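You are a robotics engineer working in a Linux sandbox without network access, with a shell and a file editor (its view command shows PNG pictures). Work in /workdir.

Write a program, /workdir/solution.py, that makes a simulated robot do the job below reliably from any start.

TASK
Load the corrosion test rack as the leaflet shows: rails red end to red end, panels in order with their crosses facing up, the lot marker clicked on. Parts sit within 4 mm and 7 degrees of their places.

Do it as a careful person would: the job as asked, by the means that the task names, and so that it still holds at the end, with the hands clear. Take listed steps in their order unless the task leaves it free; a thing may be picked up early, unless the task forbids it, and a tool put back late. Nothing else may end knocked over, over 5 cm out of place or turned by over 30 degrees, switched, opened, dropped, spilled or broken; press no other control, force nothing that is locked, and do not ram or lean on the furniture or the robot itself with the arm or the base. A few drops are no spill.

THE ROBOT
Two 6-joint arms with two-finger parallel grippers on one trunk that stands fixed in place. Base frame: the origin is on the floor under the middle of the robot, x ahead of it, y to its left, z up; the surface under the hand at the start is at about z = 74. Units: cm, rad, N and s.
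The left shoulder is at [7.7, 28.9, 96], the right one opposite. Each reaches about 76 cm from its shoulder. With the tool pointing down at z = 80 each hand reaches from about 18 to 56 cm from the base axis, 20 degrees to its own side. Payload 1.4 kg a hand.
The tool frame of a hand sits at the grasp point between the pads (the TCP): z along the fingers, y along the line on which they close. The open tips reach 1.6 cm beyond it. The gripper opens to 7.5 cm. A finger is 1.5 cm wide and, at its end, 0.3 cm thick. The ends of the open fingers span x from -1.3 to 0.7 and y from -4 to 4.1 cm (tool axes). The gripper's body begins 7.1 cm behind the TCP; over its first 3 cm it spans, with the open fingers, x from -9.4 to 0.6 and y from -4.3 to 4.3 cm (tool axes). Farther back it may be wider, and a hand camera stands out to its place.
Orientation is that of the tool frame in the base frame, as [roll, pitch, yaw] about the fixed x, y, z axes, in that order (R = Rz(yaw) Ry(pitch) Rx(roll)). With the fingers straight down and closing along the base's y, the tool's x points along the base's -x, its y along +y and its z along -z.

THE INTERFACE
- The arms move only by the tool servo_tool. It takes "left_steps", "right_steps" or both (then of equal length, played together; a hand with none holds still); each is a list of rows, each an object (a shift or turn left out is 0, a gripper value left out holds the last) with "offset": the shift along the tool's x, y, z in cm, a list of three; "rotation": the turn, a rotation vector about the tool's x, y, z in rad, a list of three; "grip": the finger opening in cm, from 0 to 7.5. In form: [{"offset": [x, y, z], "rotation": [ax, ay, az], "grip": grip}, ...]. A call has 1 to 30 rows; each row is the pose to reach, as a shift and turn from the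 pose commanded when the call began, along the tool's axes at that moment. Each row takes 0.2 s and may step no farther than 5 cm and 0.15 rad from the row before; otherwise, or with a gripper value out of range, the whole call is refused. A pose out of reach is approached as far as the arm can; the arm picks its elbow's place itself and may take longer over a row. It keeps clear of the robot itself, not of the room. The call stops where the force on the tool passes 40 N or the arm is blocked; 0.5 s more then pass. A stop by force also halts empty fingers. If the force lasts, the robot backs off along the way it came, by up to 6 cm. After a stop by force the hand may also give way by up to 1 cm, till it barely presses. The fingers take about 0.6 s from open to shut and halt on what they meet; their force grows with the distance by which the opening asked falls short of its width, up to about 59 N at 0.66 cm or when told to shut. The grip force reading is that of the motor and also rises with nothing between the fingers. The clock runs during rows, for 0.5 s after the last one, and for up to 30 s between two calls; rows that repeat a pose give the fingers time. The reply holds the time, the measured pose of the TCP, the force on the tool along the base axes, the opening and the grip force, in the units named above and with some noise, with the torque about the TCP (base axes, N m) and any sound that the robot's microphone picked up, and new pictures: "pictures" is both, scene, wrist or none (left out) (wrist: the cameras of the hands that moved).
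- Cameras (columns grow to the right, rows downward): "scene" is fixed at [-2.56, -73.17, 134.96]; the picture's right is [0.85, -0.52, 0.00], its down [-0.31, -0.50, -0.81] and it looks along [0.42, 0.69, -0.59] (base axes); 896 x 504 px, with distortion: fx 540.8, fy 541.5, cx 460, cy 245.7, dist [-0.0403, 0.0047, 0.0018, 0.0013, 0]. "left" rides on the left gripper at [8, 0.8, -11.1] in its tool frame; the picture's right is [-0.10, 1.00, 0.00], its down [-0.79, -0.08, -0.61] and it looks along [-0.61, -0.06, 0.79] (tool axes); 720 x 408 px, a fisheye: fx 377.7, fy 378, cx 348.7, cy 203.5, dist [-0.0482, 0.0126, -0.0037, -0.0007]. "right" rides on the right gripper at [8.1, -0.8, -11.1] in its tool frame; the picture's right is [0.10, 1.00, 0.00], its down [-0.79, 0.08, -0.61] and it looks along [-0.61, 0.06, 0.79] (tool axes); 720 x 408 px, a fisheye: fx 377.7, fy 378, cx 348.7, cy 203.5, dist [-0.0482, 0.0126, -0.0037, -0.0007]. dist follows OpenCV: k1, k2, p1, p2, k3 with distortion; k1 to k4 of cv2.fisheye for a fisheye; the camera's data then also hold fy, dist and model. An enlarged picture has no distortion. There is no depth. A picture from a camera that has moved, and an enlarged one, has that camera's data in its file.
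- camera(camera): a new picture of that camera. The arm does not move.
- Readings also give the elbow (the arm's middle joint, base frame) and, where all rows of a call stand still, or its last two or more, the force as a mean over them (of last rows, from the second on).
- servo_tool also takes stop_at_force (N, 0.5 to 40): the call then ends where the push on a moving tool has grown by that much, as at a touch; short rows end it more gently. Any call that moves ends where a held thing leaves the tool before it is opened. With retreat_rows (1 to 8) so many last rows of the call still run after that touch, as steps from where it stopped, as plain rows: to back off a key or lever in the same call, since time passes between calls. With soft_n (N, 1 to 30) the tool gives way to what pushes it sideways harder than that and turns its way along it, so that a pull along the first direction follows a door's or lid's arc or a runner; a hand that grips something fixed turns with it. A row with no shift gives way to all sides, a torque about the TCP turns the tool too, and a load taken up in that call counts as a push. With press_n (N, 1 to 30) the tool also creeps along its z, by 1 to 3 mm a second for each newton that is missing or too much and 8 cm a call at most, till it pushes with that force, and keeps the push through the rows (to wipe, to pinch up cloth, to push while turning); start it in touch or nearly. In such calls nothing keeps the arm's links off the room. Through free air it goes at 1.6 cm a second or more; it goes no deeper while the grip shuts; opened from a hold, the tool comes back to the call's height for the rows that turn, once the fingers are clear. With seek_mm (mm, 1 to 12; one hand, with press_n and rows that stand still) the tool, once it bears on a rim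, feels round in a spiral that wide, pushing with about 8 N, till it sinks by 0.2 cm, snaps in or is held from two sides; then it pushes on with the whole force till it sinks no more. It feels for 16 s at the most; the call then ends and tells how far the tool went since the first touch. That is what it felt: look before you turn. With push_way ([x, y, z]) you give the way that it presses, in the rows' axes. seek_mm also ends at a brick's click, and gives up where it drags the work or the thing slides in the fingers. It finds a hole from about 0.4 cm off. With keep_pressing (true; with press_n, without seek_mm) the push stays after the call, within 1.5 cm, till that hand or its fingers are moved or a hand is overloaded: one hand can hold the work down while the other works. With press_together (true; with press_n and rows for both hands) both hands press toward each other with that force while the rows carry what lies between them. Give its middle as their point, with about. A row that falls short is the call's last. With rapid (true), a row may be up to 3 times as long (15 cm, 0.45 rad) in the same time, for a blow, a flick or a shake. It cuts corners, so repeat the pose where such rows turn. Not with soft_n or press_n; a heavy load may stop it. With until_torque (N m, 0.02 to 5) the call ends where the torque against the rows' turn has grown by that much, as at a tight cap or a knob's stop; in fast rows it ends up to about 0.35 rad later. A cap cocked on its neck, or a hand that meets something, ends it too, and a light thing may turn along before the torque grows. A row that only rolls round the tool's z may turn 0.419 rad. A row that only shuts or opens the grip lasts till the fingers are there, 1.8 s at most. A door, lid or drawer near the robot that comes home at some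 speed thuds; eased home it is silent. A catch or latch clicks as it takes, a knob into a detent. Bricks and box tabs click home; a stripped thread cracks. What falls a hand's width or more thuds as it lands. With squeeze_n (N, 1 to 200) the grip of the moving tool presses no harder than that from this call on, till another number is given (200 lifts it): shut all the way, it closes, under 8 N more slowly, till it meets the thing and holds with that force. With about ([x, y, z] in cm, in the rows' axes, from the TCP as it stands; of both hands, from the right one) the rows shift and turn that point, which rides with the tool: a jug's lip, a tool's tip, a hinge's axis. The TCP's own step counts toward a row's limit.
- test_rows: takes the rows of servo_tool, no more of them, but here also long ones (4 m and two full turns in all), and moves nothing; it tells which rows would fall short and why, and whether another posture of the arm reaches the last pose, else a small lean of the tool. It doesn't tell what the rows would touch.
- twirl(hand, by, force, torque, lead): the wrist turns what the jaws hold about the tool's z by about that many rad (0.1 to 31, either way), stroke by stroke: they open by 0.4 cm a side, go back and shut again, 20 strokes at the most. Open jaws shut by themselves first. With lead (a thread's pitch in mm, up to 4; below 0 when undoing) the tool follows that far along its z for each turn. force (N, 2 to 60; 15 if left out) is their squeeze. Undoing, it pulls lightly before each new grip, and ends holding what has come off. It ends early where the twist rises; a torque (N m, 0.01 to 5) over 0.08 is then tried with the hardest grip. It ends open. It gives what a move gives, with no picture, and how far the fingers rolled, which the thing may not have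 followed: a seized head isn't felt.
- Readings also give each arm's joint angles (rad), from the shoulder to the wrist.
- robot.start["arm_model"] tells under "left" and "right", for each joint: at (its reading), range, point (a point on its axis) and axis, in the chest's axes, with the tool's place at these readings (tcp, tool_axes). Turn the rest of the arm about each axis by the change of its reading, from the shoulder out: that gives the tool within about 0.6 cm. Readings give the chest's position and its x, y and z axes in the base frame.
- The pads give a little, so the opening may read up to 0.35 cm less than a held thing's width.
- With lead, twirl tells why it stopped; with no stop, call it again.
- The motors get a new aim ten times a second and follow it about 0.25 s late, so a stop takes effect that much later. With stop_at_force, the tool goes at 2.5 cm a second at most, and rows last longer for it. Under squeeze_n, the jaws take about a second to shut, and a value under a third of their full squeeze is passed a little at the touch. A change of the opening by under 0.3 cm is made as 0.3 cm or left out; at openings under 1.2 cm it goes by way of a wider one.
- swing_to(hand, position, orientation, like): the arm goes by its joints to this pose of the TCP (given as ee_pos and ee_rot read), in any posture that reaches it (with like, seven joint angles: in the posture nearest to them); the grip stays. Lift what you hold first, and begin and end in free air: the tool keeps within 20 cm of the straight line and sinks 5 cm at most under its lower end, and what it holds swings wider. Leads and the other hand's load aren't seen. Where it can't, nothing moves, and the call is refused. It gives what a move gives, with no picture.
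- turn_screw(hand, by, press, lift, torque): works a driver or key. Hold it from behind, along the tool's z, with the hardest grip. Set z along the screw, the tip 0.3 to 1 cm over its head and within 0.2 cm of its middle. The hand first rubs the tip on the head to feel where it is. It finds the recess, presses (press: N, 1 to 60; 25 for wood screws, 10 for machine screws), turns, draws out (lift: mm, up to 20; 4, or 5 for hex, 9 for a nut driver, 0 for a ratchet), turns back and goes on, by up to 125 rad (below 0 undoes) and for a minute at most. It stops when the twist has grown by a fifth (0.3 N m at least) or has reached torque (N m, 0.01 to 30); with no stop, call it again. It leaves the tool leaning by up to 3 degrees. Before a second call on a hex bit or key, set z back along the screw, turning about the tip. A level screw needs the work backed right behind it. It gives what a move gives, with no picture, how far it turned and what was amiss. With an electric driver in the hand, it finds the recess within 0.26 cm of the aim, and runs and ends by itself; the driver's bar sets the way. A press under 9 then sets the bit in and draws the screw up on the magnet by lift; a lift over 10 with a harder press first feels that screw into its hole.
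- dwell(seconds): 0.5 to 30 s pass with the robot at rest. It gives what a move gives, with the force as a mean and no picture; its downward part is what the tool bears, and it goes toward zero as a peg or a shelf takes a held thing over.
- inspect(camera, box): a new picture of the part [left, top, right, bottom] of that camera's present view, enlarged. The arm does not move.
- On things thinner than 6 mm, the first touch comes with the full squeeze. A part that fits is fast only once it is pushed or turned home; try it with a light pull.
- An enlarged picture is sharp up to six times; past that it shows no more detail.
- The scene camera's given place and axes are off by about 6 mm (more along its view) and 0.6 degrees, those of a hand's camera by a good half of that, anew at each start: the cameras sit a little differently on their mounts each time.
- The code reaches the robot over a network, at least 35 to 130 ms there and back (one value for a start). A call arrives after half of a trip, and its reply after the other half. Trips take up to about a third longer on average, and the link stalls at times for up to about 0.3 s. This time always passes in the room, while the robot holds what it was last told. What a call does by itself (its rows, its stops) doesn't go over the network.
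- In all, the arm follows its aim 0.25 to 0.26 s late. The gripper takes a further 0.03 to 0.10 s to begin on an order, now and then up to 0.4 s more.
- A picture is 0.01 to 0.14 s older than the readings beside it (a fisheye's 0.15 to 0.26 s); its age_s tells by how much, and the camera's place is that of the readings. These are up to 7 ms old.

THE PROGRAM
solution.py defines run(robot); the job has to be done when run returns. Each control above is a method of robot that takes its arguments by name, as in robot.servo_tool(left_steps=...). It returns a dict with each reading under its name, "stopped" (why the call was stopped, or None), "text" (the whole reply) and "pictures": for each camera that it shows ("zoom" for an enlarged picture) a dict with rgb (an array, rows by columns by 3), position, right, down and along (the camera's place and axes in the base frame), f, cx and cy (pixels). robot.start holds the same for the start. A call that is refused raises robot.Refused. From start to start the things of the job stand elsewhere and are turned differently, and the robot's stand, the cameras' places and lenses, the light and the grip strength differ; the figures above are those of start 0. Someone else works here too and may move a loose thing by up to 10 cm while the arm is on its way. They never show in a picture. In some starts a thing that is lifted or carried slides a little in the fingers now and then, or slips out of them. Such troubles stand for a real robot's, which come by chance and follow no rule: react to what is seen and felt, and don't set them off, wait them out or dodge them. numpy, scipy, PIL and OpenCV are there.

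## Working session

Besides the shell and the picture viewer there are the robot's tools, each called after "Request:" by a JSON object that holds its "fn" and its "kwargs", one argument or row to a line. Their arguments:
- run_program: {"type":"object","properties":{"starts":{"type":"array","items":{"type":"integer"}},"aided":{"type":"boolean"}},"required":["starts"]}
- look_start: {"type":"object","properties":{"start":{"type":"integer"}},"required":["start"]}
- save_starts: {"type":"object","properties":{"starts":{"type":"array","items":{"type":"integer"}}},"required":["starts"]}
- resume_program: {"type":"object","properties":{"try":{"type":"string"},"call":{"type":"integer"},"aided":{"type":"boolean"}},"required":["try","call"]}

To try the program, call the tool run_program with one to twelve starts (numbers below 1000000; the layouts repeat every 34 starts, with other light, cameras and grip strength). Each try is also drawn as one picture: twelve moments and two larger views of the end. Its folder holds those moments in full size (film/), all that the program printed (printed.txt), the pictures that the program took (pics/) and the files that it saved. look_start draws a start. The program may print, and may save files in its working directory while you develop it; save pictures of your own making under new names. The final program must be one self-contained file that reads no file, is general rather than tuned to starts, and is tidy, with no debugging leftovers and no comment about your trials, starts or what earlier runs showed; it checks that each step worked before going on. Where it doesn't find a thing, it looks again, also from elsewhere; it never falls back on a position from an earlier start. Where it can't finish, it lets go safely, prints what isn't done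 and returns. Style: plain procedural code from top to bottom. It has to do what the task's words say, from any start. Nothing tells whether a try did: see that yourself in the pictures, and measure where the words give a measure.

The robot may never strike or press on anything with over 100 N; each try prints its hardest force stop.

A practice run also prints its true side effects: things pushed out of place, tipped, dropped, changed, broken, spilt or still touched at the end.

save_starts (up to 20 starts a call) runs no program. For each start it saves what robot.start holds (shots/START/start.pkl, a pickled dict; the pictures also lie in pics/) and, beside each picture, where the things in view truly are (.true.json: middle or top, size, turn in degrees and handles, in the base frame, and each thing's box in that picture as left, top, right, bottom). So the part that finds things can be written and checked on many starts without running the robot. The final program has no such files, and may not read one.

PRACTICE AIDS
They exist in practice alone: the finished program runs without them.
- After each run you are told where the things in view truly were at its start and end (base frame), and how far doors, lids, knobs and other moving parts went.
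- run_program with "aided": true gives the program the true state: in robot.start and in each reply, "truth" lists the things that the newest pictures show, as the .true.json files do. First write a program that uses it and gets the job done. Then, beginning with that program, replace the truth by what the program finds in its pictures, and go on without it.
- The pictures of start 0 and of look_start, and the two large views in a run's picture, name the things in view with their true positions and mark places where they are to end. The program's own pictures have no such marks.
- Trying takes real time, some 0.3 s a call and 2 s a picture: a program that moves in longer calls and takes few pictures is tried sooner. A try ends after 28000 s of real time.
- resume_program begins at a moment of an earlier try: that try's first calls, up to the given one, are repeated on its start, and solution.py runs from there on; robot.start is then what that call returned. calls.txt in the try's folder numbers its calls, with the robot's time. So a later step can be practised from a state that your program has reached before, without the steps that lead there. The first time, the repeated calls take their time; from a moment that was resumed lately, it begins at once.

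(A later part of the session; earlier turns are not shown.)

```bash
cd /workdir && ls runs | tail -9 && ./lg 033_start49 'STEP\|SET\|THING\|snap' 170 | tail -70
```

```text
032_start8
033_start108
033_start120
033_start35
033_start38
033_start41
033_start48
033_start49
033_start60
 427.4  snap 71 zoom scene cpu 159.73 wall 895.09
 435.9  snap 72 look right cpu 160.17 wall 903.29
 435.9  snap 73 zoom right cpu 160.42 wall 904.63
 438.2  snap 74 look right cpu 160.84 wall 908.01
 438.2  snap 75 zoom right cpu 161.09 wall 909.51
 440.4  snap 76 look right cpu 161.49 wall 913.13
 440.4  snap 77 zoom right cpu 161.73 wall 914.67
 440.4 SETBACK no hand can press on the zinc
 440.4  snap 78 zoom scene cpu 169.4 wall 929.36
 450.2  snap 79 look right cpu 169.88 wall 932.55
 450.2  snap 80 zoom right cpu 170.2 wall 934.16
 452.8  snap 81 look right cpu 170.72 wall 938.01
 452.8  snap 82 zoom right cpu 170.97 wall 939.72
 454.9  snap 83 look right cpu 171.46 wall 943.34
 454.9  snap 84 zoom right cpu 171.7 wall 945.0
 454.9 SETBACK no hand can press on the zinc
 454.9  snap 85 zoom scene cpu 173.14 wall 948.39
 459.6  snap 86 look right cpu 173.6 wall 953.19
 459.6  snap 87 zoom right cpu 173.88 wall 954.72
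 463.1  snap 88 look right cpu 174.35 wall 959.21
 463.1  snap 89 zoom right cpu 174.61 wall 960.71
 465.2  snap 90 look right cpu 175.04 wall 964.46
 465.2  snap 91 zoom right cpu 175.31 wall 966.14
 465.2 SETBACK no hand can press on the zinc
 465.2  snap 92 zoom scene cpu 176.72 wall 970.42
 469.2  snap 93 look right cpu 177.21 wall 974.02
 469.2  snap 94 zoom right cpu 177.47 wall 975.52
 471.7  snap 95 look right cpu 177.95 wall 979.58
 471.7  snap 96 zoom right cpu 178.2 wall 980.97
 474.7  snap 97 look right cpu 178.68 wall 984.35
 474.7  snap 98 zoom right cpu 178.98 wall 985.87
 474.7 SETBACK no hand can press on the zinc
 474.7  snap 99 zoom scene cpu 180.53 wall 989.8
 478.9  snap 100 look right cpu 181.1 wall 993.44
 478.9  snap 101 zoom right cpu 181.36 wall 995.03
 496.5  snap 102 look right cpu 181.99 wall 1013.85
 496.5  snap 103 zoom right cpu 182.22 wall 1015.66
 496.5 SETBACK no hand can press on the zinc
 496.5  snap 104 zoom scene cpu 183.63 wall 1019.39
 500.6  snap 105 look right cpu 184.12 wall 1022.69
 500.6  snap 106 zoom right cpu 184.41 wall 1024.23
 503.7  snap 107 look right cpu 184.91 wall 1028.46
 503.7  snap 108 zoom right cpu 185.2 wall 1030.03
 507.5  snap 109 look right cpu 185.65 wall 1034.43
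 507.5  snap 110 zoom right cpu 185.9 wall 1035.79
 507.5 SETBACK no hand can press on the zinc
 507.5  snap 111 zoom scene cpu 187.27 wall 1039.3
 526.9  snap 112 look right cpu 187.83 wall 1057.73
 526.9  snap 113 zoom right cpu 188.06 wall 1059.0
 529.2  snap 114 look right cpu 188.49 wall 1061.76
 529.2  snap 115 zoom right cpu 188.75 wall 1062.96
 529.2 SETBACK no hand can press on the zinc
 529.2  snap 116 zoom scene cpu 190.2 wall 1066.5
 548.3  snap 117 look right cpu 190.78 wall 1083.23
 548.3  snap 118 zoom right cpu 191.03 wall 1084.59
 550.6  snap 119 look right cpu 191.51 wall 1087.88
 550.6  snap 120 zoom right cpu 191.76 wall 1089.33
 550.6 SETBACK no hand can press on the zinc
 560.9 THING board [ 46.97 -22.6   75.6 ] [-0.   -0.    0.46] False 0.0
 560.9 THING leaflet [ 72.92 -20.94  87.25] [ 0.01 -0.02  1.53] False 0.0
 560.9 THING copper [54.58 -3.53 78.95] [0.   0.   0.46] True [ 0. -2.  0. -2.]
 560.9 THING blue [47.52  4.41 78.95] [  -0.     -0.   -179.55] True [ 6.  0. -3.  0.]
 560.9 THING green [40.58 -3.65 78.95] [  -0.     -0.   -179.55] True [ 6.    0.   -2.59  0.  ]
 560.9 THING base [ 46.82 -23.4   77.3 ] [  0.     0.   -89.36] False 0.0
 560.9 THING marker [ 38.95 -54.87  76.1 ] [-80.46  61.31  80.46] True [ 2. -1.]
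 560.9 THING zinc [ 74.77 -36.53  74.13] [-123.94    6.4   124.67] False [  0. -10.   0. -15.]
 560.9 THING first rail [ 48.31 -22.69  78.56] [  0.     0.   -89.36] False 0.0
 560.9 THING second rail [ 45.31 -22.72  78.56] [  0.     0.   -89.36] False 0.0
 560.9 THING black [ 54.89 -41.53  78.95] [  -0.     -0.   -179.55] True [ 4.  0. -2.  0.]
 560.9 THING yellow [ 40.89 -41.65  78.95] [0.   0.   0.46] True [ 0. -3.  0. -3.]
```

```bash
cd /workdir && grep -n -v '  servo\|grip' runs/033_start49/log.txt | cut -c1-170 | head -90
```

```text
2:   1.6 mount left 2.5 [0.74] [  7.96   0.75 -11.29]
4:   3.5 mount left 7.5 [0.78] [  7.99   0.75 -11.36]
6:   5.2 mount right 2.5 [0.78] [  8.39  -0.79 -10.98]
8:   7.1 mount right 7.5 [0.76] [  8.39  -0.8  -10.97]
9:   7.1 board [0.68, 0.34] [ 44.73 -22.61  75.2 ] [-0.   -0.    0.01]
10:   7.1  locate scene 0.67 
11:   7.1  locate left 0.69 [-1.38  0.47  0.27  1.58  0.23 -1.78]
12:   7.1  locate right 0.66 [-0.34 -0.08  0.14 -1.86  2.62 -0.13]
13:   7.1 leaflet 0.47 [20.8   1.31 -1.2 ] [ 0.   -0.    0.03]
16:  18.0  locate scene 0.67 
17:  18.0  snap 1 look scene cpu 4.6 wall -0.0
18:  18.0  zoom scene 0.69 [ 0.01  0.29 -0.11]
19:  18.0  snap 2 zoom scene cpu 4.91 wall 1.72
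20:  18.0  zoom scene 0.68 [-0.05  0.27 -0.02]
21:  18.0  snap 3 zoom scene cpu 5.17 wall 3.53
22:  18.0  zoom scene 0.68 [-0.02  0.29 -0.08]
23:  18.0  snap 4 zoom scene cpu 5.49 wall 5.64
24:  18.0    holder zinc 0.45 False
25:  18.0    holder copper 0.87 True
26:  18.0    holder black 0.75 True
27:  18.0    holder blue 0.87 True
28:  18.0    holder yellow 0.95 True
29:  18.0    holder green 0.95 True
30:  18.0    guess base [ 46.71 -23.35  77.3 ] [0. 0. 1.] edges 0.85 colours 0.99
31:  18.0    guess base [ 46.71 -23.36  77.31] [0. 0. 1.] edges 0.85 colours 0.99
32:  18.0    guess base [ 47.85 -23.31  77.29] [ 0. -0.  1.] edges 0.32 colours 0.89
33:  18.0    guess first rail [ 60.73 -22.71  77.01] [0. 0. 1.] edges 0.87 colours 0.32
34:  18.0    guess first rail [ 64.3  -23.57  75.8 ] [ 0. -0.  1.] edges 0.24 colours 0.91
35:  18.0    guess first rail [ 63.31 -21.14  75.9 ] [-0.04  0.75  0.66] edges 0.47 colours 0.33
36:  18.0    guess first rail [ 34.54 -19.71  77.01] [-0. -0.  1.] edges 0.85 colours 0.36
37:  18.0    guess first rail [ 62.91 -18.72  74.4 ] [ 0.  1. -0.] edges 0.51 colours 0.33
38:  18.0    guess first rail [ 63.78 -18.77  74.31] [ 0.02 -0.86 -0.51] edges 0.55 colours 0.38
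39:  18.0    guess first rail [ 67.9  -20.96  74.4 ] [-0. -1.  0.] edges 0.35 colours 0.55
40:  18.0    guess first rail [ 63.44 -23.4   75.34] [-0.06  0.75  0.66] edges 0.55 colours 0.31
41:  18.0    guess second rail [ 60.73 -22.71  77.01] [0. 0. 1.] edges 0.87 colours 0.32
42:  18.0    guess second rail [ 65.16 -23.96  75.81] [-0.  0.  1.] edges 0.23 colours 0.87
43:  18.0    guess second rail [ 61.76 -21.23  75.81] [0. 0. 1.] edges 0.83 colours 0.36
44:  18.0    guess second rail [ 34.54 -19.71  77.01] [-0. -0.  1.] edges 0.85 colours 0.36
45:  18.0    guess second rail [ 62.91 -18.71  74.4 ] [ 0.  1. -0.] edges 0.52 colours 0.31
46:  18.0    guess second rail [ 63.44 -18.87  73.99] [-0.03 -0.86 -0.52] edges 0.49 colours 0.36
47:  18.0    guess second rail [ 67.93 -20.98  74.4 ] [-0. -1.  0.] edges 0.34 colours 0.54
48:  18.0    guess second rail [ 61.67 -24.12  75.8 ] [0. 0. 1.] edges 0.73 colours 0.26
49:  18.0    guess marker [ 38.95 -54.88  76.1 ] [-1. -0. -0.] edges 0.68 colours 0.74
50:  18.0    guess marker [ 38.95 -54.87  76.1 ] [-1. -0. -0.] edges 0.68 colours 0.74
51:  18.0    guess marker [ 38.48 -54.82  76.48] [ 0. -0.  1.] edges 0.38 colours 0.56
52:  18.0    guess marker [ 38.44 -56.65  76.49] [-0.  0.  1.] edges 0.36 colours 0.38
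53:  18.0    guess marker [ 38.43 -54.6   76.49] [-0.  0.  1.] edges 0.4 colours 0.52
54:  18.0    guess zinc [20.13 14.52 74.16] [-1. -0.  0.] edges 0.3 colours 0.99
55:  18.0    guess zinc [21.08 16.13 77.76] [ 0. -0.  1.] edges 0.41 colours 0.94
56:  18.0    guess zinc [ 15.16 -48.23  77.75] [-0. -0.  1.] edges 0.33 colours 0.66
57:  18.0    guess zinc [20.73  0.45 74.16] [-1. -0.  0.] edges 0.4 colours 0.84
58:  18.0    guess zinc [ 15.2  -56.63  77.76] [0. 0. 1.] edges 0.35 colours 0.63
59:  18.0    guess zinc [ 15.82 -41.98  74.16] [-1. -0.  0.] edges 0.46 colours 0.9
60:  18.0    guess zinc [ 15.71 -53.28  74.62] [-0.99  0.11 -0.08] edges 0.47 colours 0.72
61:  18.0    guess zinc [ 75.68 -36.7   74.15] [-1. -0. -0.] edges 0.53 colours 0.93
62:  18.0    marks zinc [None, None, None, None]
63:  18.0    marks zinc [None, None, None, None]
64:  18.0    marks zinc [None, None, None, None]
65:  18.0    marks zinc [None, 0.002, None, 0.002]
66:  18.0    marks zinc [None, None, None, None]
67:  18.0    marks zinc [None, None, None, None]
68:  18.0  zoom scene 0.77 [-0.16  0.13 -0.02]
69:  18.0  snap 5 zoom scene cpu 52.38 wall 177.29
70:  18.0   match zinc edges 0.58 0.6 89.0 colours 0.99 102 [-0.    0.03  0.   -0.   -0.   -0.16]
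71:  18.0    marks zinc [None, 0.003, None, 0.004]
72:  18.0    marks copper [None, None, None, None]
73:  18.0    marks copper [None, None, None, None]
74:  18.0    marks copper [None, None, None, None]
75:  18.0    marks copper [None, None, None, None]
76:  18.0    marks copper [None, 0.004, None, 0.005]
77:  18.0    marks copper [None, 0.003, None, 0.002]
78:  18.0    marks black [None, None, None, None]
79:  18.0    marks black [None, None, None, None]
80:  18.0    marks black [None, None, None, None]
81:  18.0    marks black [None, 1.006, None, 0.01]
82:  18.0    marks black [None, None, None, None]
83:  18.0    marks black [None, 1.036, None, 0.01]
84:  18.0    marks blue [None, None, None, None]
85:  18.0    marks blue [None, 0.178, None, 0.008]
86:  18.0    marks blue [None, None, None, None]
87:  18.0    marks blue [None, None, None, None]
88:  18.0    marks blue [None, 0.462, None, 0.008]
89:  18.0    marks blue [None, 0.471, None, 0.007]
90:  18.0    marks yellow [None, None, None, None]
91:  18.0    marks yellow [None, 0.003, None, 0.009]
92:  18.0    marks yellow [None, None, None, None]
93:  18.0    marks yellow [None, 0.002, None, 0.002]
94:  18.0    marks yellow [None, None, None, None]
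95:  18.0    marks yellow [None, 0.002, None, 0.002]
96:  18.0    marks green [None, None, None, None]
```

```bash
cd /workdir && cat src/60_find.py
```

```text
# ---------------------------------------------------------------- finding things

# Colours as the mean and spread of log(R/G), log(B/G) and the log of the brightest channel.
COLOURS = (('wood', 0.12, -0.25, 5.5, 0.04, 0.05, 0.17), ('wood', 0.02, -0.2, 5.58, 0.025, 0.05, 0.02),
           ('pale', 0.06, -0.1, 5.2, 0.045, 0.06, 0.25), ('pale', 0.0, 0.0, 5.3, 0.035, 0.045, 0.3),
           ('dark', 0.04, -0.05, 4.3, 0.06, 0.1, 0.28), ('red', 0.85, -0.02, 5.35, 0.25, 0.1, 0.3),
           ('orange', 0.53, -0.56, 5.3, 0.13, 0.17, 0.25), ('yellow', 0.2, -0.85, 5.3, 0.07, 0.25, 0.2),
           ('green', -0.28, -0.46, 5.0, 0.14, 0.12, 0.3), ('blue', -0.18, 0.36, 5.3, 0.1, 0.14, 0.35))
PAINTS = {'wood': ['wood'], 'white': ['pale'], 'grey': ['pale', 'dark'], 'red': ['red'], 'orange': ['orange'],
          'zinc': ['pale'], 'copper': ['orange'], 'black': ['dark'], 'blue': ['blue'], 'yellow': ['yellow'],
          'green': ['green'], 'paper': ['pale'], 'table': ['blue']}
# For each kind: the middle of its telling colour, and the ways it can rest (a turn and the height of its origin).
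KEY_POINTS = {'base': (-11, 0, 2.9), 'rail': (-8.6, 0, 2.2), 'panel': (0, 0, 3.75), 'marker': (0, 0, 0)}
RESTS = {'base': [(0 * X, 0)],
         'rail': [(0 * X, 0), (np.pi / 2 * X, 0.4), (-np.pi / 2 * X, 0.4)],
         'panel': [(np.pi / 2 * Y, 0.15), (0 * X, 0)],
         'marker': [(np.pi / 2 * Y, 0.9), (0 * X, 1.3)]}
STRAY = 25  # how far a thing is likely to be from where it was lost


def kind_of(name):
    return 'rail' if name in RAILS else 'panel' if name in PANELS else name


def new_thing(name, pose):
    return dict(name=name, kind=kind_of(name), shape=shape(kind_of(name)), pose=pose, hand=None, seated=False, votes=0.0, sure=False)


def is_seated(name):
    return name in THINGS and THINGS[name]['seated']


def colour_numbers(rgb):
    red, green, blue = np.moveaxis(np.log(rgb.astype(np.float32) + 12), -1, 0)
    values = (red - green, blue - green, np.maximum(np.maximum(red, green), blue))
    costs = [sum(((value - row[1 + k]) / row[4 + k]) ** 2 + 2 * float(np.log(row[4 + k])) for k, value in enumerate(values))
             for row in COLOURS]
    return np.argmin(costs, 0).astype(np.uint8)


def painted(view, paint):
    """Which pixels have the colour of a paint."""
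    if 'colours' not in view:
        view['colours'] = in_parts(colour_numbers, view['smooth'], 60)
    return np.isin([row[0] for row in COLOURS], PAINTS.get(paint, []))[view['colours']]


def spots_of(thing):
    """Points on a thing's surface, with their normals and paints."""
    def make():
        found, corners = [], thing['shape']['points']
        for origin in 100 * unit(np.array(block(-1, 1, -1.1, 1.1, -1.2, 1.2) + list(np.eye(3)) + list(-np.eye(3)))):
            rays = unit(RANDOM.uniform(corners.min(0), corners.max(0), (24, 3)) - origin)
            depth, normal, paint, owner = cast(origin, rays, [dict(shape=thing['shape'], pose=np.eye(4))])
            found.append([part[owner == 0] for part in (origin + rays * depth[:, None], normal, paint)])
        return [np.concatenate(parts) for parts in zip(*found)]
    points, normals, paints = cached(('spots', thing['kind']), make)
    return points, normals, np.where(paints == 'coat', thing['name'], paints)


def showing(view, thing, points, normals):
    """The pixels of points on a thing, and which of them can be seen."""
    points, origin = apply(thing['pose'], points), view['pose'][:3, 3]
    pixels, rays = project(view, points), unit(points - origin)
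    facing = (normals @ thing['pose'][:3, :3].T * rays).sum(1) < -0.2
    return pixels, facing & inside(view, pixels) & (cast(origin, rays, scene_of(view, [thing]))[0] > norm(points - origin, axis=1) - 0.1)


def paint_share(views, thing):
    """The share of the thing's visible surface that has its colour, and how many points of it show."""
    points, normals, paints = spots_of(thing)
    right = [[]]
    for view in views:
        pixels, seen = showing(view, thing, points, normals)
        right += [sample(painted(view, paint), pixels[seen & (paints == paint)]) for paint in set(paints)]
    right = np.concatenate(right)
    return right.sum() / max(len(right), 1), len(right)


def inset(points):
    """How far points lie within the edge of the board."""
    return ((16, 35) - np.abs(apply(inv(THINGS['board']['pose']), points)[..., :2])).min(-1)


def ground(points):
    """The height of the board or the table under points."""
    return np.where(inset(points) > 0, BOARD_Z, TABLE_Z)


def on_plane(view, pixels, height):
    rays, origin = rays_of(view, pixels), view['pose'][:3, 3]
    return origin + rays * ((height - origin[2]) / np.minimum(rays[:, 2], -1e-3))[:, None]


def pixel_grid(view, step):
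    return np.stack(np.meshgrid(*(np.arange(step // 2, size, step) for size in view['size'])), -1)


def evidence(view, paints):
    """How far off the known things are in each pixel, and for each paint how strongly a pixel speaks for
    a new thing: fully where it has that colour unaccounted for, by half where something known has it too."""
    grid, bodies = pixel_grid(view, 3), scene_of(view)
    depth, _, paint, owner = cast(view['pose'][:3, 3], rays_of(view, grid.reshape(-1, 2)), bodies)
    paint = np.where(paint == 'coat', np.array([body['name'] for body in bodies])[owner], paint)
    local = apply(inv(THINGS['board']['pose']), on_plane(view, grid.reshape(-1, 2), BOARD_Z))
    paint = np.where(owner < 0, np.where((np.abs(local[:, :2]) > (32, 52)).any(1), 'paper', 'table'), paint)

    def enlarged(values):
        return cv2.resize(values.reshape(grid.shape[:2]).astype(np.float32), view['size'].tolist(), interpolation=cv2.INTER_NEAREST)

    maps = {'depth': enlarged(depth)}
    for own in paints:
        alike = [other for other in PAINTS if set(PAINTS[other]) & set(PAINTS[own])] + ['dark', 'paper']
        maps[own] = painted(view, own) * (1 - 0.5 * cv2.dilate(enlarged(np.isin(paint, alike)), np.ones((3, 3)))).astype(np.float16)
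    return maps


def colour_scores(views, evidences, thing, poses):
    """How well each pose of a thing accounts for the colours in the views, for the worst of its paints."""
    points, normals, paints = spots_of(thing)
    places, normals = apply(poses, points), normals @ np.swapaxes(poses[:, :3, :3], 1, 2)
    credit, weight = ({paint: 0 for paint in set(paints)} for _ in range(2))
    for view, maps in zip(views, evidences):
        pixels, rays = project(view, places), places - view['pose'][:3, 3]
        seen = inside(view, pixels) & ((normals * unit(rays)).sum(-1) < -0.1) & (sample(maps['depth'], pixels) > norm(rays, axis=-1) - 1)
        for paint in credit:
            own = paints == paint
            credit[paint] += (seen[:, own] * sample(maps[paint], pixels[:, own])).mean(1, dtype=float)
            weight[paint] += seen[:, own].mean(1)
    return np.prod([(credit[paint] + 0.02) / (weight[paint] + 0.08) for paint in credit], 0) ** (1 / len(credit))


def rail_holders():
    """The poses of a rail that stands in a holder of the board, either way round."""
    return [THINGS['board']['pose'] @ frame(x * X, turn * Z) for x in RAIL_HOLDERS for turn in (np.pi / 2, -np.pi / 2)]


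def key_blobs(view, maps, thing):
    """The middles of the largest patches of a thing's telling colour that nothing else accounts for."""
    paints = spots_of(thing)[2]
    blobs = cv2.morphologyEx((maps['red' if 'red' in paints else paints[0]] > 0.9).astype(np.uint8), cv2.MORPH_OPEN, np.ones((3, 3)))
    _, _, stats, middles = cv2.connectedComponentsWithStats(blobs)
    return middles[np.argsort(-stats[1:, 4])[:5] + 1]


def resting_guesses(views, evidences, thing):
    """Level poses of a thing that would account for those patches, the best first."""
    found = rail_holders() if thing['kind'] == 'rail' else []
    offsets = np.array([(0, 0, 0)] + [(r * np.cos(a), r * np.sin(a), 0) for r in (0.4, 1.0) for a in np.arange(5) * 1.257 + r])
    for view, maps in zip(views, evidences):
        for blob in key_blobs(view, maps, thing):
            for turn, height in RESTS[thing['kind']]:
                poses = frame(turn=np.radians(np.arange(0, 360, 3))[:, None] * Z) @ frame(height * Z, turn)
                keys = apply(poses, [KEY_POINTS[thing['kind']]])[:, 0]
                for floor in (BOARD_Z, TABLE_Z):
                    anchor = on_plane(view, [blob], floor + keys[0, 2])[0]
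                    tries = (frame(anchor - keys + offsets[:, None]) @ poses).reshape(-1, 4, 4)
                    within = inset(apply(tries, [thing['shape']['points'].mean(0)]))[:, 0]
                    tries = tries[within > -0.8 if floor == BOARD_Z else within < 0]
                    if len(tries):
                        tries = tries[np.argsort(-in_parts(lambda part: colour_scores([view], [maps], thing, part), tries))[:60]]
                        found.append(tries[colour_scores(views, evidences, thing, tries).argmax()])
    scores = colour_scores(views, evidences, thing, np.array(found)) if found else []
    return [found[k] for k in np.argsort(scores)[::-1] if scores[k] > 0.4]


def cover_scores(views, evidences, thing, poses, near):
    """How much of those patches each pose of a thing would cover, less what it would cover of other colours."""
    points, normals, paints = (values[::2] for values in spots_of(thing))
    places, normals, scores = apply(poses, points), normals @ np.swapaxes(poses[:, :3, :3], 1, 2), 0
    for view, maps in zip(views, evidences):
        pixels, rays = project(view, places), places - view['pose'][:3, 3]
        depth = norm(rays, axis=-1)
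        areas = np.maximum(-(normals * rays).sum(-1), 0) * norm(near - view['pose'][:3, 3]) ** 2 / depth ** 3
        areas *= inside(view, pixels) & (sample(maps['depth'], pixels) > depth - 0.3)
        for paint in set(paints):
            scores += (areas * (2 * sample(maps[paint], pixels) - 1))[:, paints == paint].sum(1) / np.sqrt((paints == paint).sum() * len(paints))
    return scores - 3 * np.maximum(ground(places) - places[..., 2], 0).mean(1)


def tumbled_guesses(views, evidences, thing, near):
    """Poses, at any tilt and height, in which a thing that has fallen near a place would account for those patches."""
    key, starts = frame(KEY_POINTS[thing['kind']]), []
    for view, maps in zip(views, evidences):
        for blob in key_blobs(view, maps, thing)[:3]:
            anchors = on_plane(view, np.tile(blob, (1500, 1)), TABLE_Z + RANDOM.uniform(0, 3, 1500) ** 2) + RANDOM.normal(size=(1500, 3)) * 0.5
            turns = Rotation.from_euler('xyz', RANDOM.uniform(-np.pi, np.pi, (1500, 3)) * (1, 0.12 if thing['kind'] == 'rail' else 0.5, 1))
            if norm(anchors - near, axis=1).min() < STRAY:
                starts.append(frame(anchors, turns.as_rotvec()))

    def ranked(tries):
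        scores = in_parts(lambda part: cover_scores(views, evidences, thing, part @ inv(key), near), tries)
        return tries[np.argsort(-scores)], scores.max()

    found, swing = [], 0.1 if thing['kind'] == 'rail' else 0.3
    for tries, score in sorted(map(ranked, starts), key=lambda start: -start[1])[:4]:
        for noise in (1, 0.7, 0.5, 0.35, 0.25, 0.15):
            changes = frame(RANDOM.normal(size=(600, 3)) * 0.7 * noise, RANDOM.normal(size=(600, 3)) * (0.3, swing, swing) * noise)
            tries, score = ranked(np.vstack([tries[:5], np.repeat(tries[:20], 30, 0) @ changes]))
        found.append((score, tries[0] @ inv(key)))
    log('   tumbled', [round(float(score), 2) for score, _ in found])  #DBG
    return [pose for score, pose in sorted(found, key=lambda result: -result[0]) if score > 0.05]


def adjust(views, thing, shift, turn, tilt=0.002):
    """Fits a resting thing to views, within a doubt; returns the share of its edges that were found, and how many points showed."""
    group = [thing] + [dict(part, pose=thing['pose'] @ part['seat']) for part in THINGS.values() if part['seated'] and thing['kind'] == 'base']
    doubt = doubt_of(np.array([shift, shift, max(0.03, 3 * tilt)]), np.array([tilt, tilt, turn]))
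    motion, found, counts, _ = fit(views, group, middle_of(thing), doubt)
    thing['pose'] = motion @ thing['pose']
    return found @ counts / max(counts.sum(), 25), counts.sum()


def fit_at_rest(views, thing, may_lean=True):
    """Fits a thing as lying level or, where that matches clearly better, as leaning on something; returns the share of edges."""
    turn = {'marker': 0.3, 'panel': 0.12}.get(thing['kind'], 0.04)
    adjust(views, thing, 0.4, turn)
    for pose in rail_holders() if thing['kind'] == 'rail' else ():
        if apart(pose, thing['pose'])[0] < 1.3 and apart(pose, thing['pose'])[1] < 0.1:
            thing['pose'] = pose
            return adjust(views, thing, 0.05, 0.003)[0]
    edges, leaning = adjust(views, thing, 0.15, turn / 2)[0], dict(thing)
    if may_lean and 0.25 < edges < 0.8:
        adjust(views, leaning, 0.4, turn, 0.15)
        better = adjust(views, leaning, 0.2, turn / 2, 0.06)[0]
        if better > edges + 0.1:
            thing['pose'], edges = leaning['pose'], better
    return edges


def sharpest_first(views, thing):
    """The views that show a thing, beginning with the one that shows most of it."""
    points, normals, _ = spots_of(thing)
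    worth = [showing(view, thing, points, normals)[1].sum() ** 2 * min(view['focal'][0] / norm((view['pose'] - thing['pose'])[:3, 3]), 25)
             for view in views]
    return [views[k] for k in np.argsort(worth)[::-1] if worth[k] > 0]


def worth_of(views, thing, edges, near):
    """How well a fitted thing agrees with the views; nothing where it cannot be so."""
    colours, count = paint_share(views, thing)
    colours *= min(1, count / 40)
    log('   guess', thing['name'], middle_of(thing), thing['pose'][2, :3], 'edges', edges, 'colours', colours)  #DBG
    taken = any(norm(middle_of(other) - middle_of(thing)) < 1 for other in THINGS.values() if other['kind'] == thing['kind'])
    points = apply(thing['pose'], thing['shape']['points'])
    sunk = (points[:, 2] < ground(points) - 0.5).mean() > 0.06
    if edges < 0.5 or colours < 0.55 or taken or sunk:
        return 0
    astray = near is not None and norm(middle_of(thing) - near) > STRAY and inset(points).max() < 0 and thing['kind'] != 'marker'
    return edges + colours / 2 - 0.6 * astray


def spot(name, views, least, near=None, hints=()):
    """Searches views for a thing that lies loose, and enters it if it is there. A thing that was lost near a place may also have tumbled."""
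    model, tried, best = new_thing(name, None), [], (0, None)
    evidences = [evidence(view, set(spots_of(model)[2])) for view in views]
    for pose in [*hints, *resting_guesses(views, evidences, model)]:
        if len(tried) < (3 if best[0] > 1.1 else 8) and not any(apart(pose, other)[0] < 0.7 and apart(pose, other)[1] < 0.08 for other in tried):
            tried.append(pose)
            thing = new_thing(name, pose)
            useful = sharpest_first(views, thing)[:3]
            best = max(best, (worth_of(useful, thing, fit_at_rest(useful, thing, not best[1]), near), thing), key=lambda result: result[0])
    for pose in tumbled_guesses(views, evidences, model, near) if near is not None and name != 'base' and best[0] < 1.25 else ():
        thing = new_thing(name, pose)
        useful = sharpest_first(views, thing)[:3]
        edges = [adjust(useful, thing, shift, shift / 4, shift / 4)[0] for shift in (0.4, 0.2)][-1]
        best = max(best, (worth_of(useful, thing, edges, near) - 0.05, thing), key=lambda result: result[0])
    if best[0] > least:
        THINGS[name] = best[1]


def spot_in_holders(views):
    """Enters the panels that stand in the holders of the board or in the slots of the rack."""
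    missing = [name for name in PANELS if name not in THINGS]
    poses = [THINGS['board']['pose'] @ frame((x, y, 0)) for x, y in PANEL_HOLDERS]
    if 'base' in THINGS and all(is_seated(name) for name in RAILS):
        poses += [THINGS['base']['pose'] @ seat_pose(name) @ frame(turn=-SAG * Y) for name in PANELS]
    poses = [pose for pose in poses if all(apart(pose, thing['pose'])[0] > 2 for thing in THINGS.values())]
    if missing and poses:
        shares = np.array([[paint_share(views, new_thing(name, pose)) for pose in poses] for name in missing])
        shares = shares[..., 0] * np.minimum(shares[..., 1] / 30, 1)
        for row, column in zip(*linear_sum_assignment(-shares)):
            thing = new_thing(missing[row], poses[column])
            useful = sharpest_first(views, thing)[:3]
            if shares[row, column] > 0.5 and adjust(useful, dict(thing), 0.15, 0.02, 0.02)[0] > 0.45:
                THINGS[missing[row]] = thing
            log('   holder', missing[row], shares[row, column], missing[row] in THINGS)  #DBG


def line_contrast(view, thing, points, across, normals):
    """How clearly a thin line runs through points on a thing; None if the view cannot tell."""
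    pixels, seen = showing(view, thing, points, normals)
    sideways = project(view, apply(thing['pose'], points + across)) - pixels
    along = unit(project(view, apply(thing['pose'], points + 0.1 * np.cross(across, normals))) - pixels)
    seen &= np.abs(along[:, 0] * sideways[:, 1] - along[:, 1] * sideways[:, 0]) > 1.8
    if seen.sum() < 6:
        return None
    spots = pixels[seen, None] + np.linspace(-1.6, 1.6, 17)[:, None] * sideways[seen, None]
    light = np.log(cv2.remap(view['smooth'], spots.astype(np.float32), None, cv2.INTER_LINEAR).sum(-1) + 30)
    ridge = np.median(light[:, 5:-5] - (light[:, :-10] + light[:, 10:]) / 2, 0)
    return max(-ridge.min(), ridge.max() if thing['kind'] == 'panel' else 0)


def read_marks(views, thing):
    """Turns the model of a panel or of the marker round where its cross or groove says so."""
    if thing['kind'] == 'marker':
        normals = in_plane(np.arange(32) * np.pi / 16, np.full(32, np.pi / 2))
        lines, turns = (0.89 * normals - 0.2 * Z, np.tile(0.16 * Z, (32, 1)), normals), [np.eye(4), frame(turn=np.pi * X)]
    elif thing['kind'] == 'panel':
        arms = np.array([(0, y * t, 1.875 * t) for y in (-1.2, 1.2) for t in np.linspace(-0.9, 0.9, 10)])
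        lines = (arms + (0.15, 0, 4.78), 0.3 * unit(np.cross(arms, X)), np.tile(X, (20, 1)))
        turns = [np.eye(4), frame(turn=np.pi * Z), frame(7.5 * Z, np.pi * X), frame(7.5 * Z, np.pi * Y)]
    else:
        return
    votes = thing['votes'] + np.zeros(len(turns))
    for view in views:
        contrasts = [line_contrast(view, dict(thing, pose=thing['pose'] @ turn), *lines) for turn in turns]
        log('   marks', thing['name'], [c and round(float(c), 3) for c in contrasts])  #DBG
        votes += [0 if contrast is None else np.clip((contrast - 0.04) / 0.03, -1, 2) for contrast in contrasts]
    upright = [0.5 * (thing['kind'] == 'panel') * (thing['pose'] @ turn)[2, 2] for turn in turns]
    best = int(np.argmax(votes + upright))
    thing['pose'], thing['votes'] = thing['pose'] @ turns[best], votes[np.arange(len(turns)) ^ best]
    thing['sure'] = -np.diff(np.sort(votes + upright)[::-1])[0] > 0.8
    if thing['hand']:
        thing['hold'], thing['grasp'] = thing['hold'] @ turns[best], inv(turns[best]) @ thing['grasp']


def align_camera(view, doubt, pivot=None, still=None):
    """Corrects a view's pose by the things that stand still; returns how well they match."""
    still = still or [thing for thing in THINGS.values() if not thing['hand'] and thing['kind'] != 'leaflet']
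    for shrink in (1, 9):
        motion, found, counts, _ = fit([view], still, view['pose'][:3, 3] if pivot is None else pivot, doubt / shrink)
        for body in [view] + [body for body in view['robot'] if body['camera'] == view['camera']]:
            body['pose'] = inv(motion) @ body['pose']
    return found @ counts / max(counts.sum(), 200)


def outline_scores(views, maps, face, rim, poses):
    """How well each pose has a face on the colour that the maps show, and the rim around it off that colour."""
    scores = 0
    for view, colour in zip(views, maps):
        for points, sign in ((face, 1), (rim, -1)):
            pixels = project(view, apply(poses, points))
            scores = scores + sign * (sample(colour, pixels) * inside(view, pixels)).sum(1)
    return scores


def spot_board(views):
    """Finds the board by its wood colour, then by its edges and holders."""
    face = np.array([(x, y, 0) for x in np.linspace(-14.5, 14.5, 7) for y in np.linspace(-33.5, 33.5, 13)])
    rim = [(x, y, 0) for x in np.linspace(-17.5, 17.5, 9) for y in (-37, 37)]
    rim = np.array(rim + [(x, y, 0) for x in (-18, 18) for y in np.linspace(-35, 35, 15)])
    maps = [cv2.GaussianBlur(painted(view, 'wood') - 0.8 * painted(view, 'table'), (0, 0), 3) * (2 - view['fisheye']) for view in views]
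    tries = RANDOM.uniform((20, -45, -np.pi / 2), (70, 45, np.pi / 2), (6000, 3))
    for noise in (3, 1.5, 0.7, 0.3, 0.15):
        scores = in_parts(lambda part: outline_scores(views, maps, face, rim, part), frame(tries * (1, 1, 0) + BOARD_Z * Z, tries * Z))
        best = tries[np.argsort(-scores)[:20]]
        tries = np.repeat(best, 40, 0) + RANDOM.normal(size=(800, 3)) * (noise, noise, noise / 30)
    results = []
    for half_turn in (0, np.pi):
        THINGS['board'] = new_thing('board', frame((*best[0, :2], BOARD_Z), (best[0, 2] + half_turn) * Z))
        adjust(views[:1], THINGS['board'], 1.0, 0.03)
        matches = [align_camera(dict(view, camera=None), doubt_of(0.8, 0.04 if view['fisheye'] else 0.012)) for view in views]
        results.append((np.mean(sorted(matches)[-2:]), THINGS.pop('board')))
    match, board = max(results, key=lambda result: result[0])
    log('board', [round(float(result[0]), 2) for result in results], board['pose'][:3, 3], turn_of(board['pose']))  #DBG
    if match > 0.5:
        THINGS['board'] = new_thing('board', frame((*board['pose'][:2, 3], BOARD_Z), turn_of(board['pose']) * Z))
    return match > 0.5


def spot_leaflet(views):
    """Finds where the leaflet stands, so that the arms keep clear of it."""
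    face = np.array([(0.551 * z, y, z) for z in np.linspace(0.7, 25.8, 8) for y in np.linspace(-20.3, 20.3, 12)])
    rim = np.array([(0.551 * z, y, z) for z in np.linspace(0, 20, 8) for y in (-22, 22)] + [(-1, y, 0) for y in np.linspace(-20, 20, 20)])
    maps = [cv2.GaussianBlur(painted(view, 'paper') - 1.0 * (painted(view, 'table') | painted(view, 'wood')), (0, 0), 2) for view in views]
    tries = RANDOM.uniform((16, -20, -0.35), (32, 20, 0.35), (3000, 3))
    for noise in (1.5, 0.7, 0.3, 0.15):
        poses = THINGS['board']['pose'] @ frame(tries * (1, 1, 0) + (TABLE_Z - BOARD_Z) * Z, tries * Z)
        best = np.argsort(-in_parts(lambda part: outline_scores(views, maps, face, rim, part), poses))[:20]
        tries = np.repeat(tries[best], 30, 0) + RANDOM.normal(size=(600, 3)) * (noise, noise, noise / 20)
    THINGS['leaflet'] = new_thing('leaflet', poses[best[0]])
    match = [adjust(views, THINGS['leaflet'], shift, shift / 25)[0] for shift in (1.0, 0.4)][-1]
    log('leaflet', match, (inv(THINGS['board']['pose']) @ THINGS['leaflet']['pose'])[:3, 3], turn_of(THINGS['leaflet']['pose']))  #DBG
    return match > 0.45
```

```bash
cd /workdir && cat src/75_look.py
```

```text
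# ---------------------------------------------------------------- looking

LOOKOUTS = [(x, y, 3) for x, y in ((0, -22), (0, 22), (0, 0), (-14, -35), (-14, 35), (14, -25), (14, 25), (-16, 0))]  # on the board


def new_view(camera, picture=None):
    """A view, with the pose that its camera is expected to have."""
    picture = picture or STATE['robot'].camera(camera=camera)['pictures'][camera]
    if camera == 'scene':
        return make_view(camera, picture, STATE['scene']['pose'] if 'scene' in STATE else given_pose(picture))
    return make_view(camera, picture, tool_pose(camera) @ ARMS[camera]['mount'])


def calibrate(hand):
    """Finds how the camera truly sits on a hand, from where it shows the fingers."""
    doubt = doubt_of(0.25, 0.003)
    for opening in (2.5, 7.5):
        set_grip(hand, opening, 3)
        view = new_view(hand)
        fingers = [body for body in view['robot'] if body['name'] == hand + ' fingers']
        motion, found, _, left = fit([view], fingers, view['pose'][:3, 3], doubt)
        if found[0] > 0.4:
            ARMS[hand]['mount'], doubt = inv(motion @ tool_pose(hand)) @ view['pose'], 2 * left
        log('mount', hand, opening, found, ARMS[hand]['mount'][:3, 3])  #DBG
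    ARMS[hand]['order'] = ARMS[hand]['read']
    return dict(view, pose=tool_pose(hand) @ ARMS[hand]['mount'])


def locate(view):
    """Corrects a view by the things that stand still; a hand's view so tells where that hand truly is."""
    camera, best = view['camera'], (0.5, None)
    if camera == 'scene':
        doubt, pivot = doubt_of(0.05, 0.001) if STATE['scene']['located'] else doubt_of(0.8, 0.012), None
    else:
        doubt, pivot = reading_doubt(camera), tool_pose(camera)[:3, 3]
    for still, widening, handicap in ((None, 1, 0), (None, 9, 0.02), ([THINGS['board']], 2, 0.08)):
        if best[0] < 0.62:
            trial = dict(view, robot=[dict(body) for body in view['robot']])
            match = align_camera(trial, widening * doubt, pivot, still)
            log(' locate', camera, match, change_of(tool_pose(camera), trial['pose'] @ inv(ARMS[camera]['mount'])) * [1, 1, 1, 57, 57, 57] if camera in ARMS else '')  #DBG
            best = max(best, (match - handicap, trial), key=lambda result: result[0])
    if best[1]:
        view.update(best[1], located=True)
        if camera == 'scene':
            STATE['scene'] = view
        else:
            learn_error(camera, view['pose'] @ inv(ARMS[camera]['mount']))
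    return view['located']


def look(camera):
    view = new_view(camera)
    locate(view)
    snap('look', view)  #DBG
    return view


def close_up(view, point, radius):
    """An enlarged view of a point, from a camera that has not moved since the given view; none if it is out of sight."""
    pixel = project(view, point[None])[0]
    if not inside(view, pixel, 10):
        return []
    half = np.clip(radius * view['focal'][0] / norm(point - view['pose'][:3, 3]), 55, 190)
    pixel = np.clip(pixel, half + 1, view['size'] - half - 1)
    picture = STATE['robot'].inspect(camera=view['camera'], box=[int(v) for v in (*pixel - half, *pixel + half)])['pictures']['zoom']
    zoom = make_view(view['camera'], picture, view['pose'] @ inv(view['given']) @ given_pose(picture))
    trial = dict(zoom, camera=None)
    match = align_camera(trial, doubt_of(0.12, 0.001), point)
    log(' zoom', view['camera'], match, (trial['pose'] @ inv(zoom['pose']) @ frame(point))[:3, 3] - point)  #DBG
    zoom.update(pose=trial['pose'] if match > 0.5 else zoom['pose'], located=match > 0.5 or view['located'])
    snap('zoom', zoom)  #DBG
    return [zoom]


def believe(views, thing, narrow, wide, margin=0.07):
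    """Takes on the better of two fits, each given as a share of edges, a count of points and a pose.

    Tells whether the thing is there, or None where the views show too little of it."""
    edges, points, pose = narrow
    if wide[0] > edges + margin and wide[1] > 40:
        shown = sum(len(visible_edges(view, [dict(thing, pose=wide[2])])[0]) for view in views)
        before = sum(len(visible_edges(view, [thing])[0]) for view in views)
        if (wide[0] - 0.3) * min(shown / max(before, 1), 1) > edges - 0.3 + margin:
            edges, points, pose = wide
    colours, count = paint_share(views, dict(thing, pose=pose))
    log('  match', thing['name'], 'edges', narrow[0], wide[0], points, 'colours', colours, count, change_of(thing['pose'], pose) * [1, 1, 1, 57, 57, 57])  #DBG
    if edges > 0.6 or (edges > 0.48 and (colours > 0.3 or count < 20)):
        thing['pose'] = pose
        return True
    return False if points > 40 else None


def spread_of(thing, doubt):
    """How far a part's corners may be off within a doubt."""
    return np.sqrt(np.trace(doubt[:3, :3]) + np.trace(doubt[3:, 3:]) * {'marker': 0.2, 'panel': 4}.get(thing['kind'], 3) ** 2)


def examine(name, views):
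    """Refines the pose of a thing at rest, and tells whether it is still about there."""
    thing, fits = THINGS[name], []
    flat = name == 'base' and base_is_steady()
    for shift, tilt in ((0.12, 0.003), (0.5, 0.003 if flat else 0.03)):
        trial = dict(thing)
        match = adjust(views, trial, shift, shift / {'marker': 1.5, 'panel': 4}.get(thing['kind'], 10), tilt)
        fits.append((*match, level(trial['pose']) if flat else trial['pose']))
    there = believe(views, thing, *fits)
    carry_along()
    return there


def is_gone(name, view):
    """Whether a hand's view misses a thing. Glare can hide its edges, so the scene camera and the last search have a say."""
    thing, lost = THINGS[name], STATE['lost']
    if examine(name, [view]) is not False:
        return False
    found_again = lost.get('name') == name and norm(middle_of(lost) - middle_of(thing)) < 0.5
    return not (found_again and paint_share([view], thing)[0] > 0.6 or examine(name, close_up(STATE['scene'], middle_of(thing), 8)))


def notice_changes(view):
    """Checks that a view does not show bare ground where a loose thing should be."""
    for name, thing in list(THINGS.items()):
        if view['located'] and name not in ('board', 'leaflet') and not thing['hand'] and not thing['seated']:
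            pixels, seen = showing(view, thing, *spots_of(thing)[:2])
            bare = sample(painted(view, 'wood') | painted(view, 'table') & (name != 'blue'), pixels[seen])
            if bare.sum() > max(15, 0.6 * len(bare)) and is_gone(name, view):
                lose(name)


def between_pads(hold, grasp):
    """The nearest hold that the pads allow: a part can only slide and swing between them."""
    slip = hold @ grasp
    return frame(slip[:3, 3] * (1, 0, 1), turn_of(slip) * Y) @ inv(grasp)


def check_hold(name, views):
    """Refines how a part sits in the fingers, and tells whether it is there.

    The less the views pin it down, the better a far slide has to match before it is believed."""
    thing, fits = THINGS[name], []
    tool = tool_pose(thing['hand'])
    start = dict(thing, pose=tool @ between_pads(thing['hold'], thing['grasp']))
    for slide, swing in ((0.06, 0.01), (0.2, 0.05), (0.5, 0.15)):
        doubt = doubt_of(np.array([slide, 0.03, slide]), np.array([0.005, swing, 0.005]), tool)
        motion, found, counts, left = fit(views, [start], apply(tool, [(0, 0, 1)])[0], doubt)
        fits.append((found[0] * min(1, counts[0] / 15), counts[0], motion @ start['pose']))
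    margin = np.interp(spread_of(thing, left), (0.1, 0.18, 0.24), (0.02, 0.07, 0.25))
    there = believe(views, thing, fits[0], fits[2] if fits[2][0] > fits[1][0] + 0.03 else fits[1], margin)
    thing['hold'] = inv(tool) @ thing['pose']
    log('  hold', name, change_of(np.eye(4), thing['hold'] @ thing['grasp']) * [1, 1, 1, 57, 57, 57], 'spread', spread_of(thing, left), len(views))  #DBG
    accuracy(name)  #DBG
    return there


def park(hand):
    """Takes an arm out of the way, to its side or behind, whichever hides less from the scene camera."""
    side, eye = SIDE[hand], STATE['scene']['pose'][:3, 3]
    goals = frame([(20, 55 * side, 98), (-7, 53 * side, 99)], np.outer([1.0, 2.1], side * Z)) @ frame(turn=np.pi * Y)
    rays = unit(apply(THINGS['board']['pose'], [(x, y, 3) for x in range(-18, 19, 6) for y in range(-36, 37, 6)]) - eye)
    centres, radii = arm_balls(hand, solve(hand, goals)[0], hand_balls(2))
    hidden = (norm(np.cross(centres[:, :, None] - eye, rays), axis=-1) < radii[:, None] + 3).any(1).mean(1)
    goal = goals[np.argmin(hidden + [0, 0.03])]
    if apart(tool_pose(hand), goal)[0] > 4:
        travel(hand, goal)


def look_at(point, facing=Z):
    """A view of a point from a free hand, if one can get there."""
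    for hand in sorted(HANDS, key=lambda hand: norm(arm_axis(hand) - point)):
        if not load_of(hand):
            if not load_of(OTHER[hand]) and norm(tool_pose(OTHER[hand])[:3, 3] - point) < 35:
                park(OTHER[hand])
            if any(try_travel(hand, goal) for goal in vantages(hand, point, facing)[:12:3]):
                return [look(hand)]
    return []


def side_views(thing):
    """An enlarged view of a part, from a free hand that faces it. Of a held marker it also shows what lies below."""
    facing = tool_pose(thing['hand'])[:3, 1] if thing['hand'] and thing['kind'] != 'panel' else thing['pose'][:3, 0]
    point = middle_of(thing) - 2.5 * Z * bool(thing['hand'] and thing['kind'] == 'marker')
    size = np.ptp(thing['shape']['points'], axis=0).max() / 2 + 6
    return [zoom for view in look_at(point, facing) if view['located'] for zoom in close_up(view, middle_of(thing) - 2 * Z, size)]


def missing():
    return [name for name in ('base',) + RAILS + ('marker',) + PANELS if name not in THINGS]


def spot_missing(views, least=0.7):
    """Enters the missing things that the views show. One that was lost is first looked for where it was."""
    views, lost = [view for view in views if view['located']], STATE['lost']
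    if not views:
        return
    if lost.get('name') in missing() and not lost['hand'] and (lost['seated'] or lost['kind'] == 'base'):
        THINGS[lost['name']] = lost
        if not examine(lost['name'], views):
            del THINGS[lost['name']]
        carry_along()
    spot_in_holders(views)
    for name in missing():
        spot(name, views, least, middle_of(lost) if lost else None, [lost['pose']] if lost.get('name') == name and not lost['hand'] else [])
        carry_along()


def search():
    """Looks for the things that are missing, from ever more places. The fewer the views, the better a match has to be."""
    places, lost = list(apply(THINGS['board']['pose'], LOOKOUTS)), STATE['lost']
    if lost:
        near = middle_of(lost) * (1, 1, 0) + places[0] * Z
        places = [near] + sorted(places, key=lambda place: norm(place - near))
    for hand in HANDS:
        park(hand)
        if not load_of(hand):
            set_grip(hand, 7.5)
    scene = look('scene')
    for place in places:
        views = close_up(scene, place, 16) if missing() else []
        for side, least in ((0, 1.1), (1.2, 1.0), (-1.2, 0.7)) if place is places[0] else ((0, 0.85),):
            if missing():
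                log('search', missing(), place)  #DBG
                views += look_at(place, unit(Z + side * Y))
                spot_missing(views + [scene], least)
    STATE['last seen'] = []
    if missing():
        raise Stuck('cannot find: ' + ', '.join(missing()))


def make_sure_of(name, visits):
    """Looks more closely until it is plain which way round a panel or the marker lies."""
    thing = THINGS[name]
    for visit in range(visits + 1):
        if not thing['sure'] and thing['kind'] in ('panel', 'marker'):
            views = side_views(thing) if visit else close_up(STATE['scene'], middle_of(thing), 5)
            if views and (check_hold(name, views) if thing['hand'] else examine(name, views)):
                read_marks(views, thing)


def survey(robot):
    """Gets to know the arms and finds the board, the leaflet and the parts."""
    STATE.update({'robot': robot, 'setbacks': 0, 'lost': {}, 'last seen': [], 'put aside': []})
    for hand in HANDS:
        ARMS[hand] = dict(normal=np.eye(22), sum=np.zeros(22), model=np.zeros(22), fix=np.eye(4), rest=np.zeros(6))
    note(robot.start)
    for hand, arm in ARMS.items():
        arm['mount'] = inv(arm['read']) @ given_pose(robot.start['pictures'][hand])
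    views = [new_view('scene', robot.start['pictures']['scene'])] + [calibrate(hand) for hand in HANDS]
    others = [(28, 32, 103), (22, 48, 103), (32, 14, 105)]
    while not spot_board(views):
        if not others:
            raise Stuck('cannot find the board')
        x, y, z = others.pop(0)
        for hand in HANDS:
            travel(hand, frame((x, y * SIDE[hand], z), (np.pi - 0.25) * Y))
        views = [new_view(camera) for camera in ('scene',) + HANDS]
    STATE['scene'] = views[0]
    views = [view for view in views if locate(view)]
    spot_leaflet(views)
    for hand in HANDS:
        park(hand)
    views = [view for view in views if view['fisheye']] + [look('scene')]
    views += [zoom for place in apply(THINGS['board']['pose'], LOOKOUTS[:3]) for zoom in close_up(views[-1], place, 18)]
    spot_missing(views)
    for name in ORDER:
        if name in THINGS:
            read_marks(views, THINGS[name])
            make_sure_of(name, 0)
```

```bash
cd /workdir && cat sm crop | head -50; ./sm 033 49:1 49:2 49:5 49:72 2>&1 | tail -2
```

```text
#!/usr/bin/env python3
import sys,glob,cv2,os
import numpy as np
ims=[]
for a in sys.argv[2:]:
    s_,n=a.split(':');d=glob.glob('/workdir/runs/%s_start%s'%(sys.argv[1],s_))[0]
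    im=cv2.imread('%s/s%03d.jpg'%(d,int(n)));s=408/im.shape[0];im=cv2.resize(im,None,fx=s,fy=s,interpolation=cv2.INTER_AREA)[:,:720]
    im=np.pad(im,((0,408-im.shape[0]),(0,720-im.shape[1]),(0,0)));cv2.putText(im,a,(5,20),0,.7,(0,0,255),2);ims.append(im)
if len(ims)%2 and len(ims)>1:ims.append(0*ims[0])
if os.path.exists('/workdir/my/m.png'):os.remove('/workdir/my/m.png')
cv2.imwrite('/workdir/my/m.png',np.vstack([np.hstack(ims[k:k+2]) for k in range(0,len(ims),2)]))
#!/usr/bin/env python3
# crop RUN S:n:x:y:half ... -> my/m.png : enlarged crops (raw picture + overlay points)
import sys,glob,cv2,os,pickle
import numpy as np
ims=[]
for a in sys.argv[2:]:
    s_,n,x,y,h=map(int,a.split(':'));d='/workdir/runs/%s_start%s'%(sys.argv[1],s_)
    im=cv2.imread('%s/s%03d.jpg'%(d,n));im=np.pad(im,((h,h),(h,h),(0,0)))[y:y+2*h,x:x+2*h]
    im=cv2.resize(im,(440,440),interpolation=cv2.INTER_CUBIC);cv2.putText(im,a,(5,20),0,.6,(0,0,255),2);ims.append(im)
while len(ims)%3 and len(ims)>3:ims.append(0*ims[0])
if os.path.exists('/workdir/my/m.png'):os.remove('/workdir/my/m.png')
cv2.imwrite('/workdir/my/m.png',np.vstack([np.hstack(ims[k:k+3]) for k in range(0,len(ims),3)]))
```

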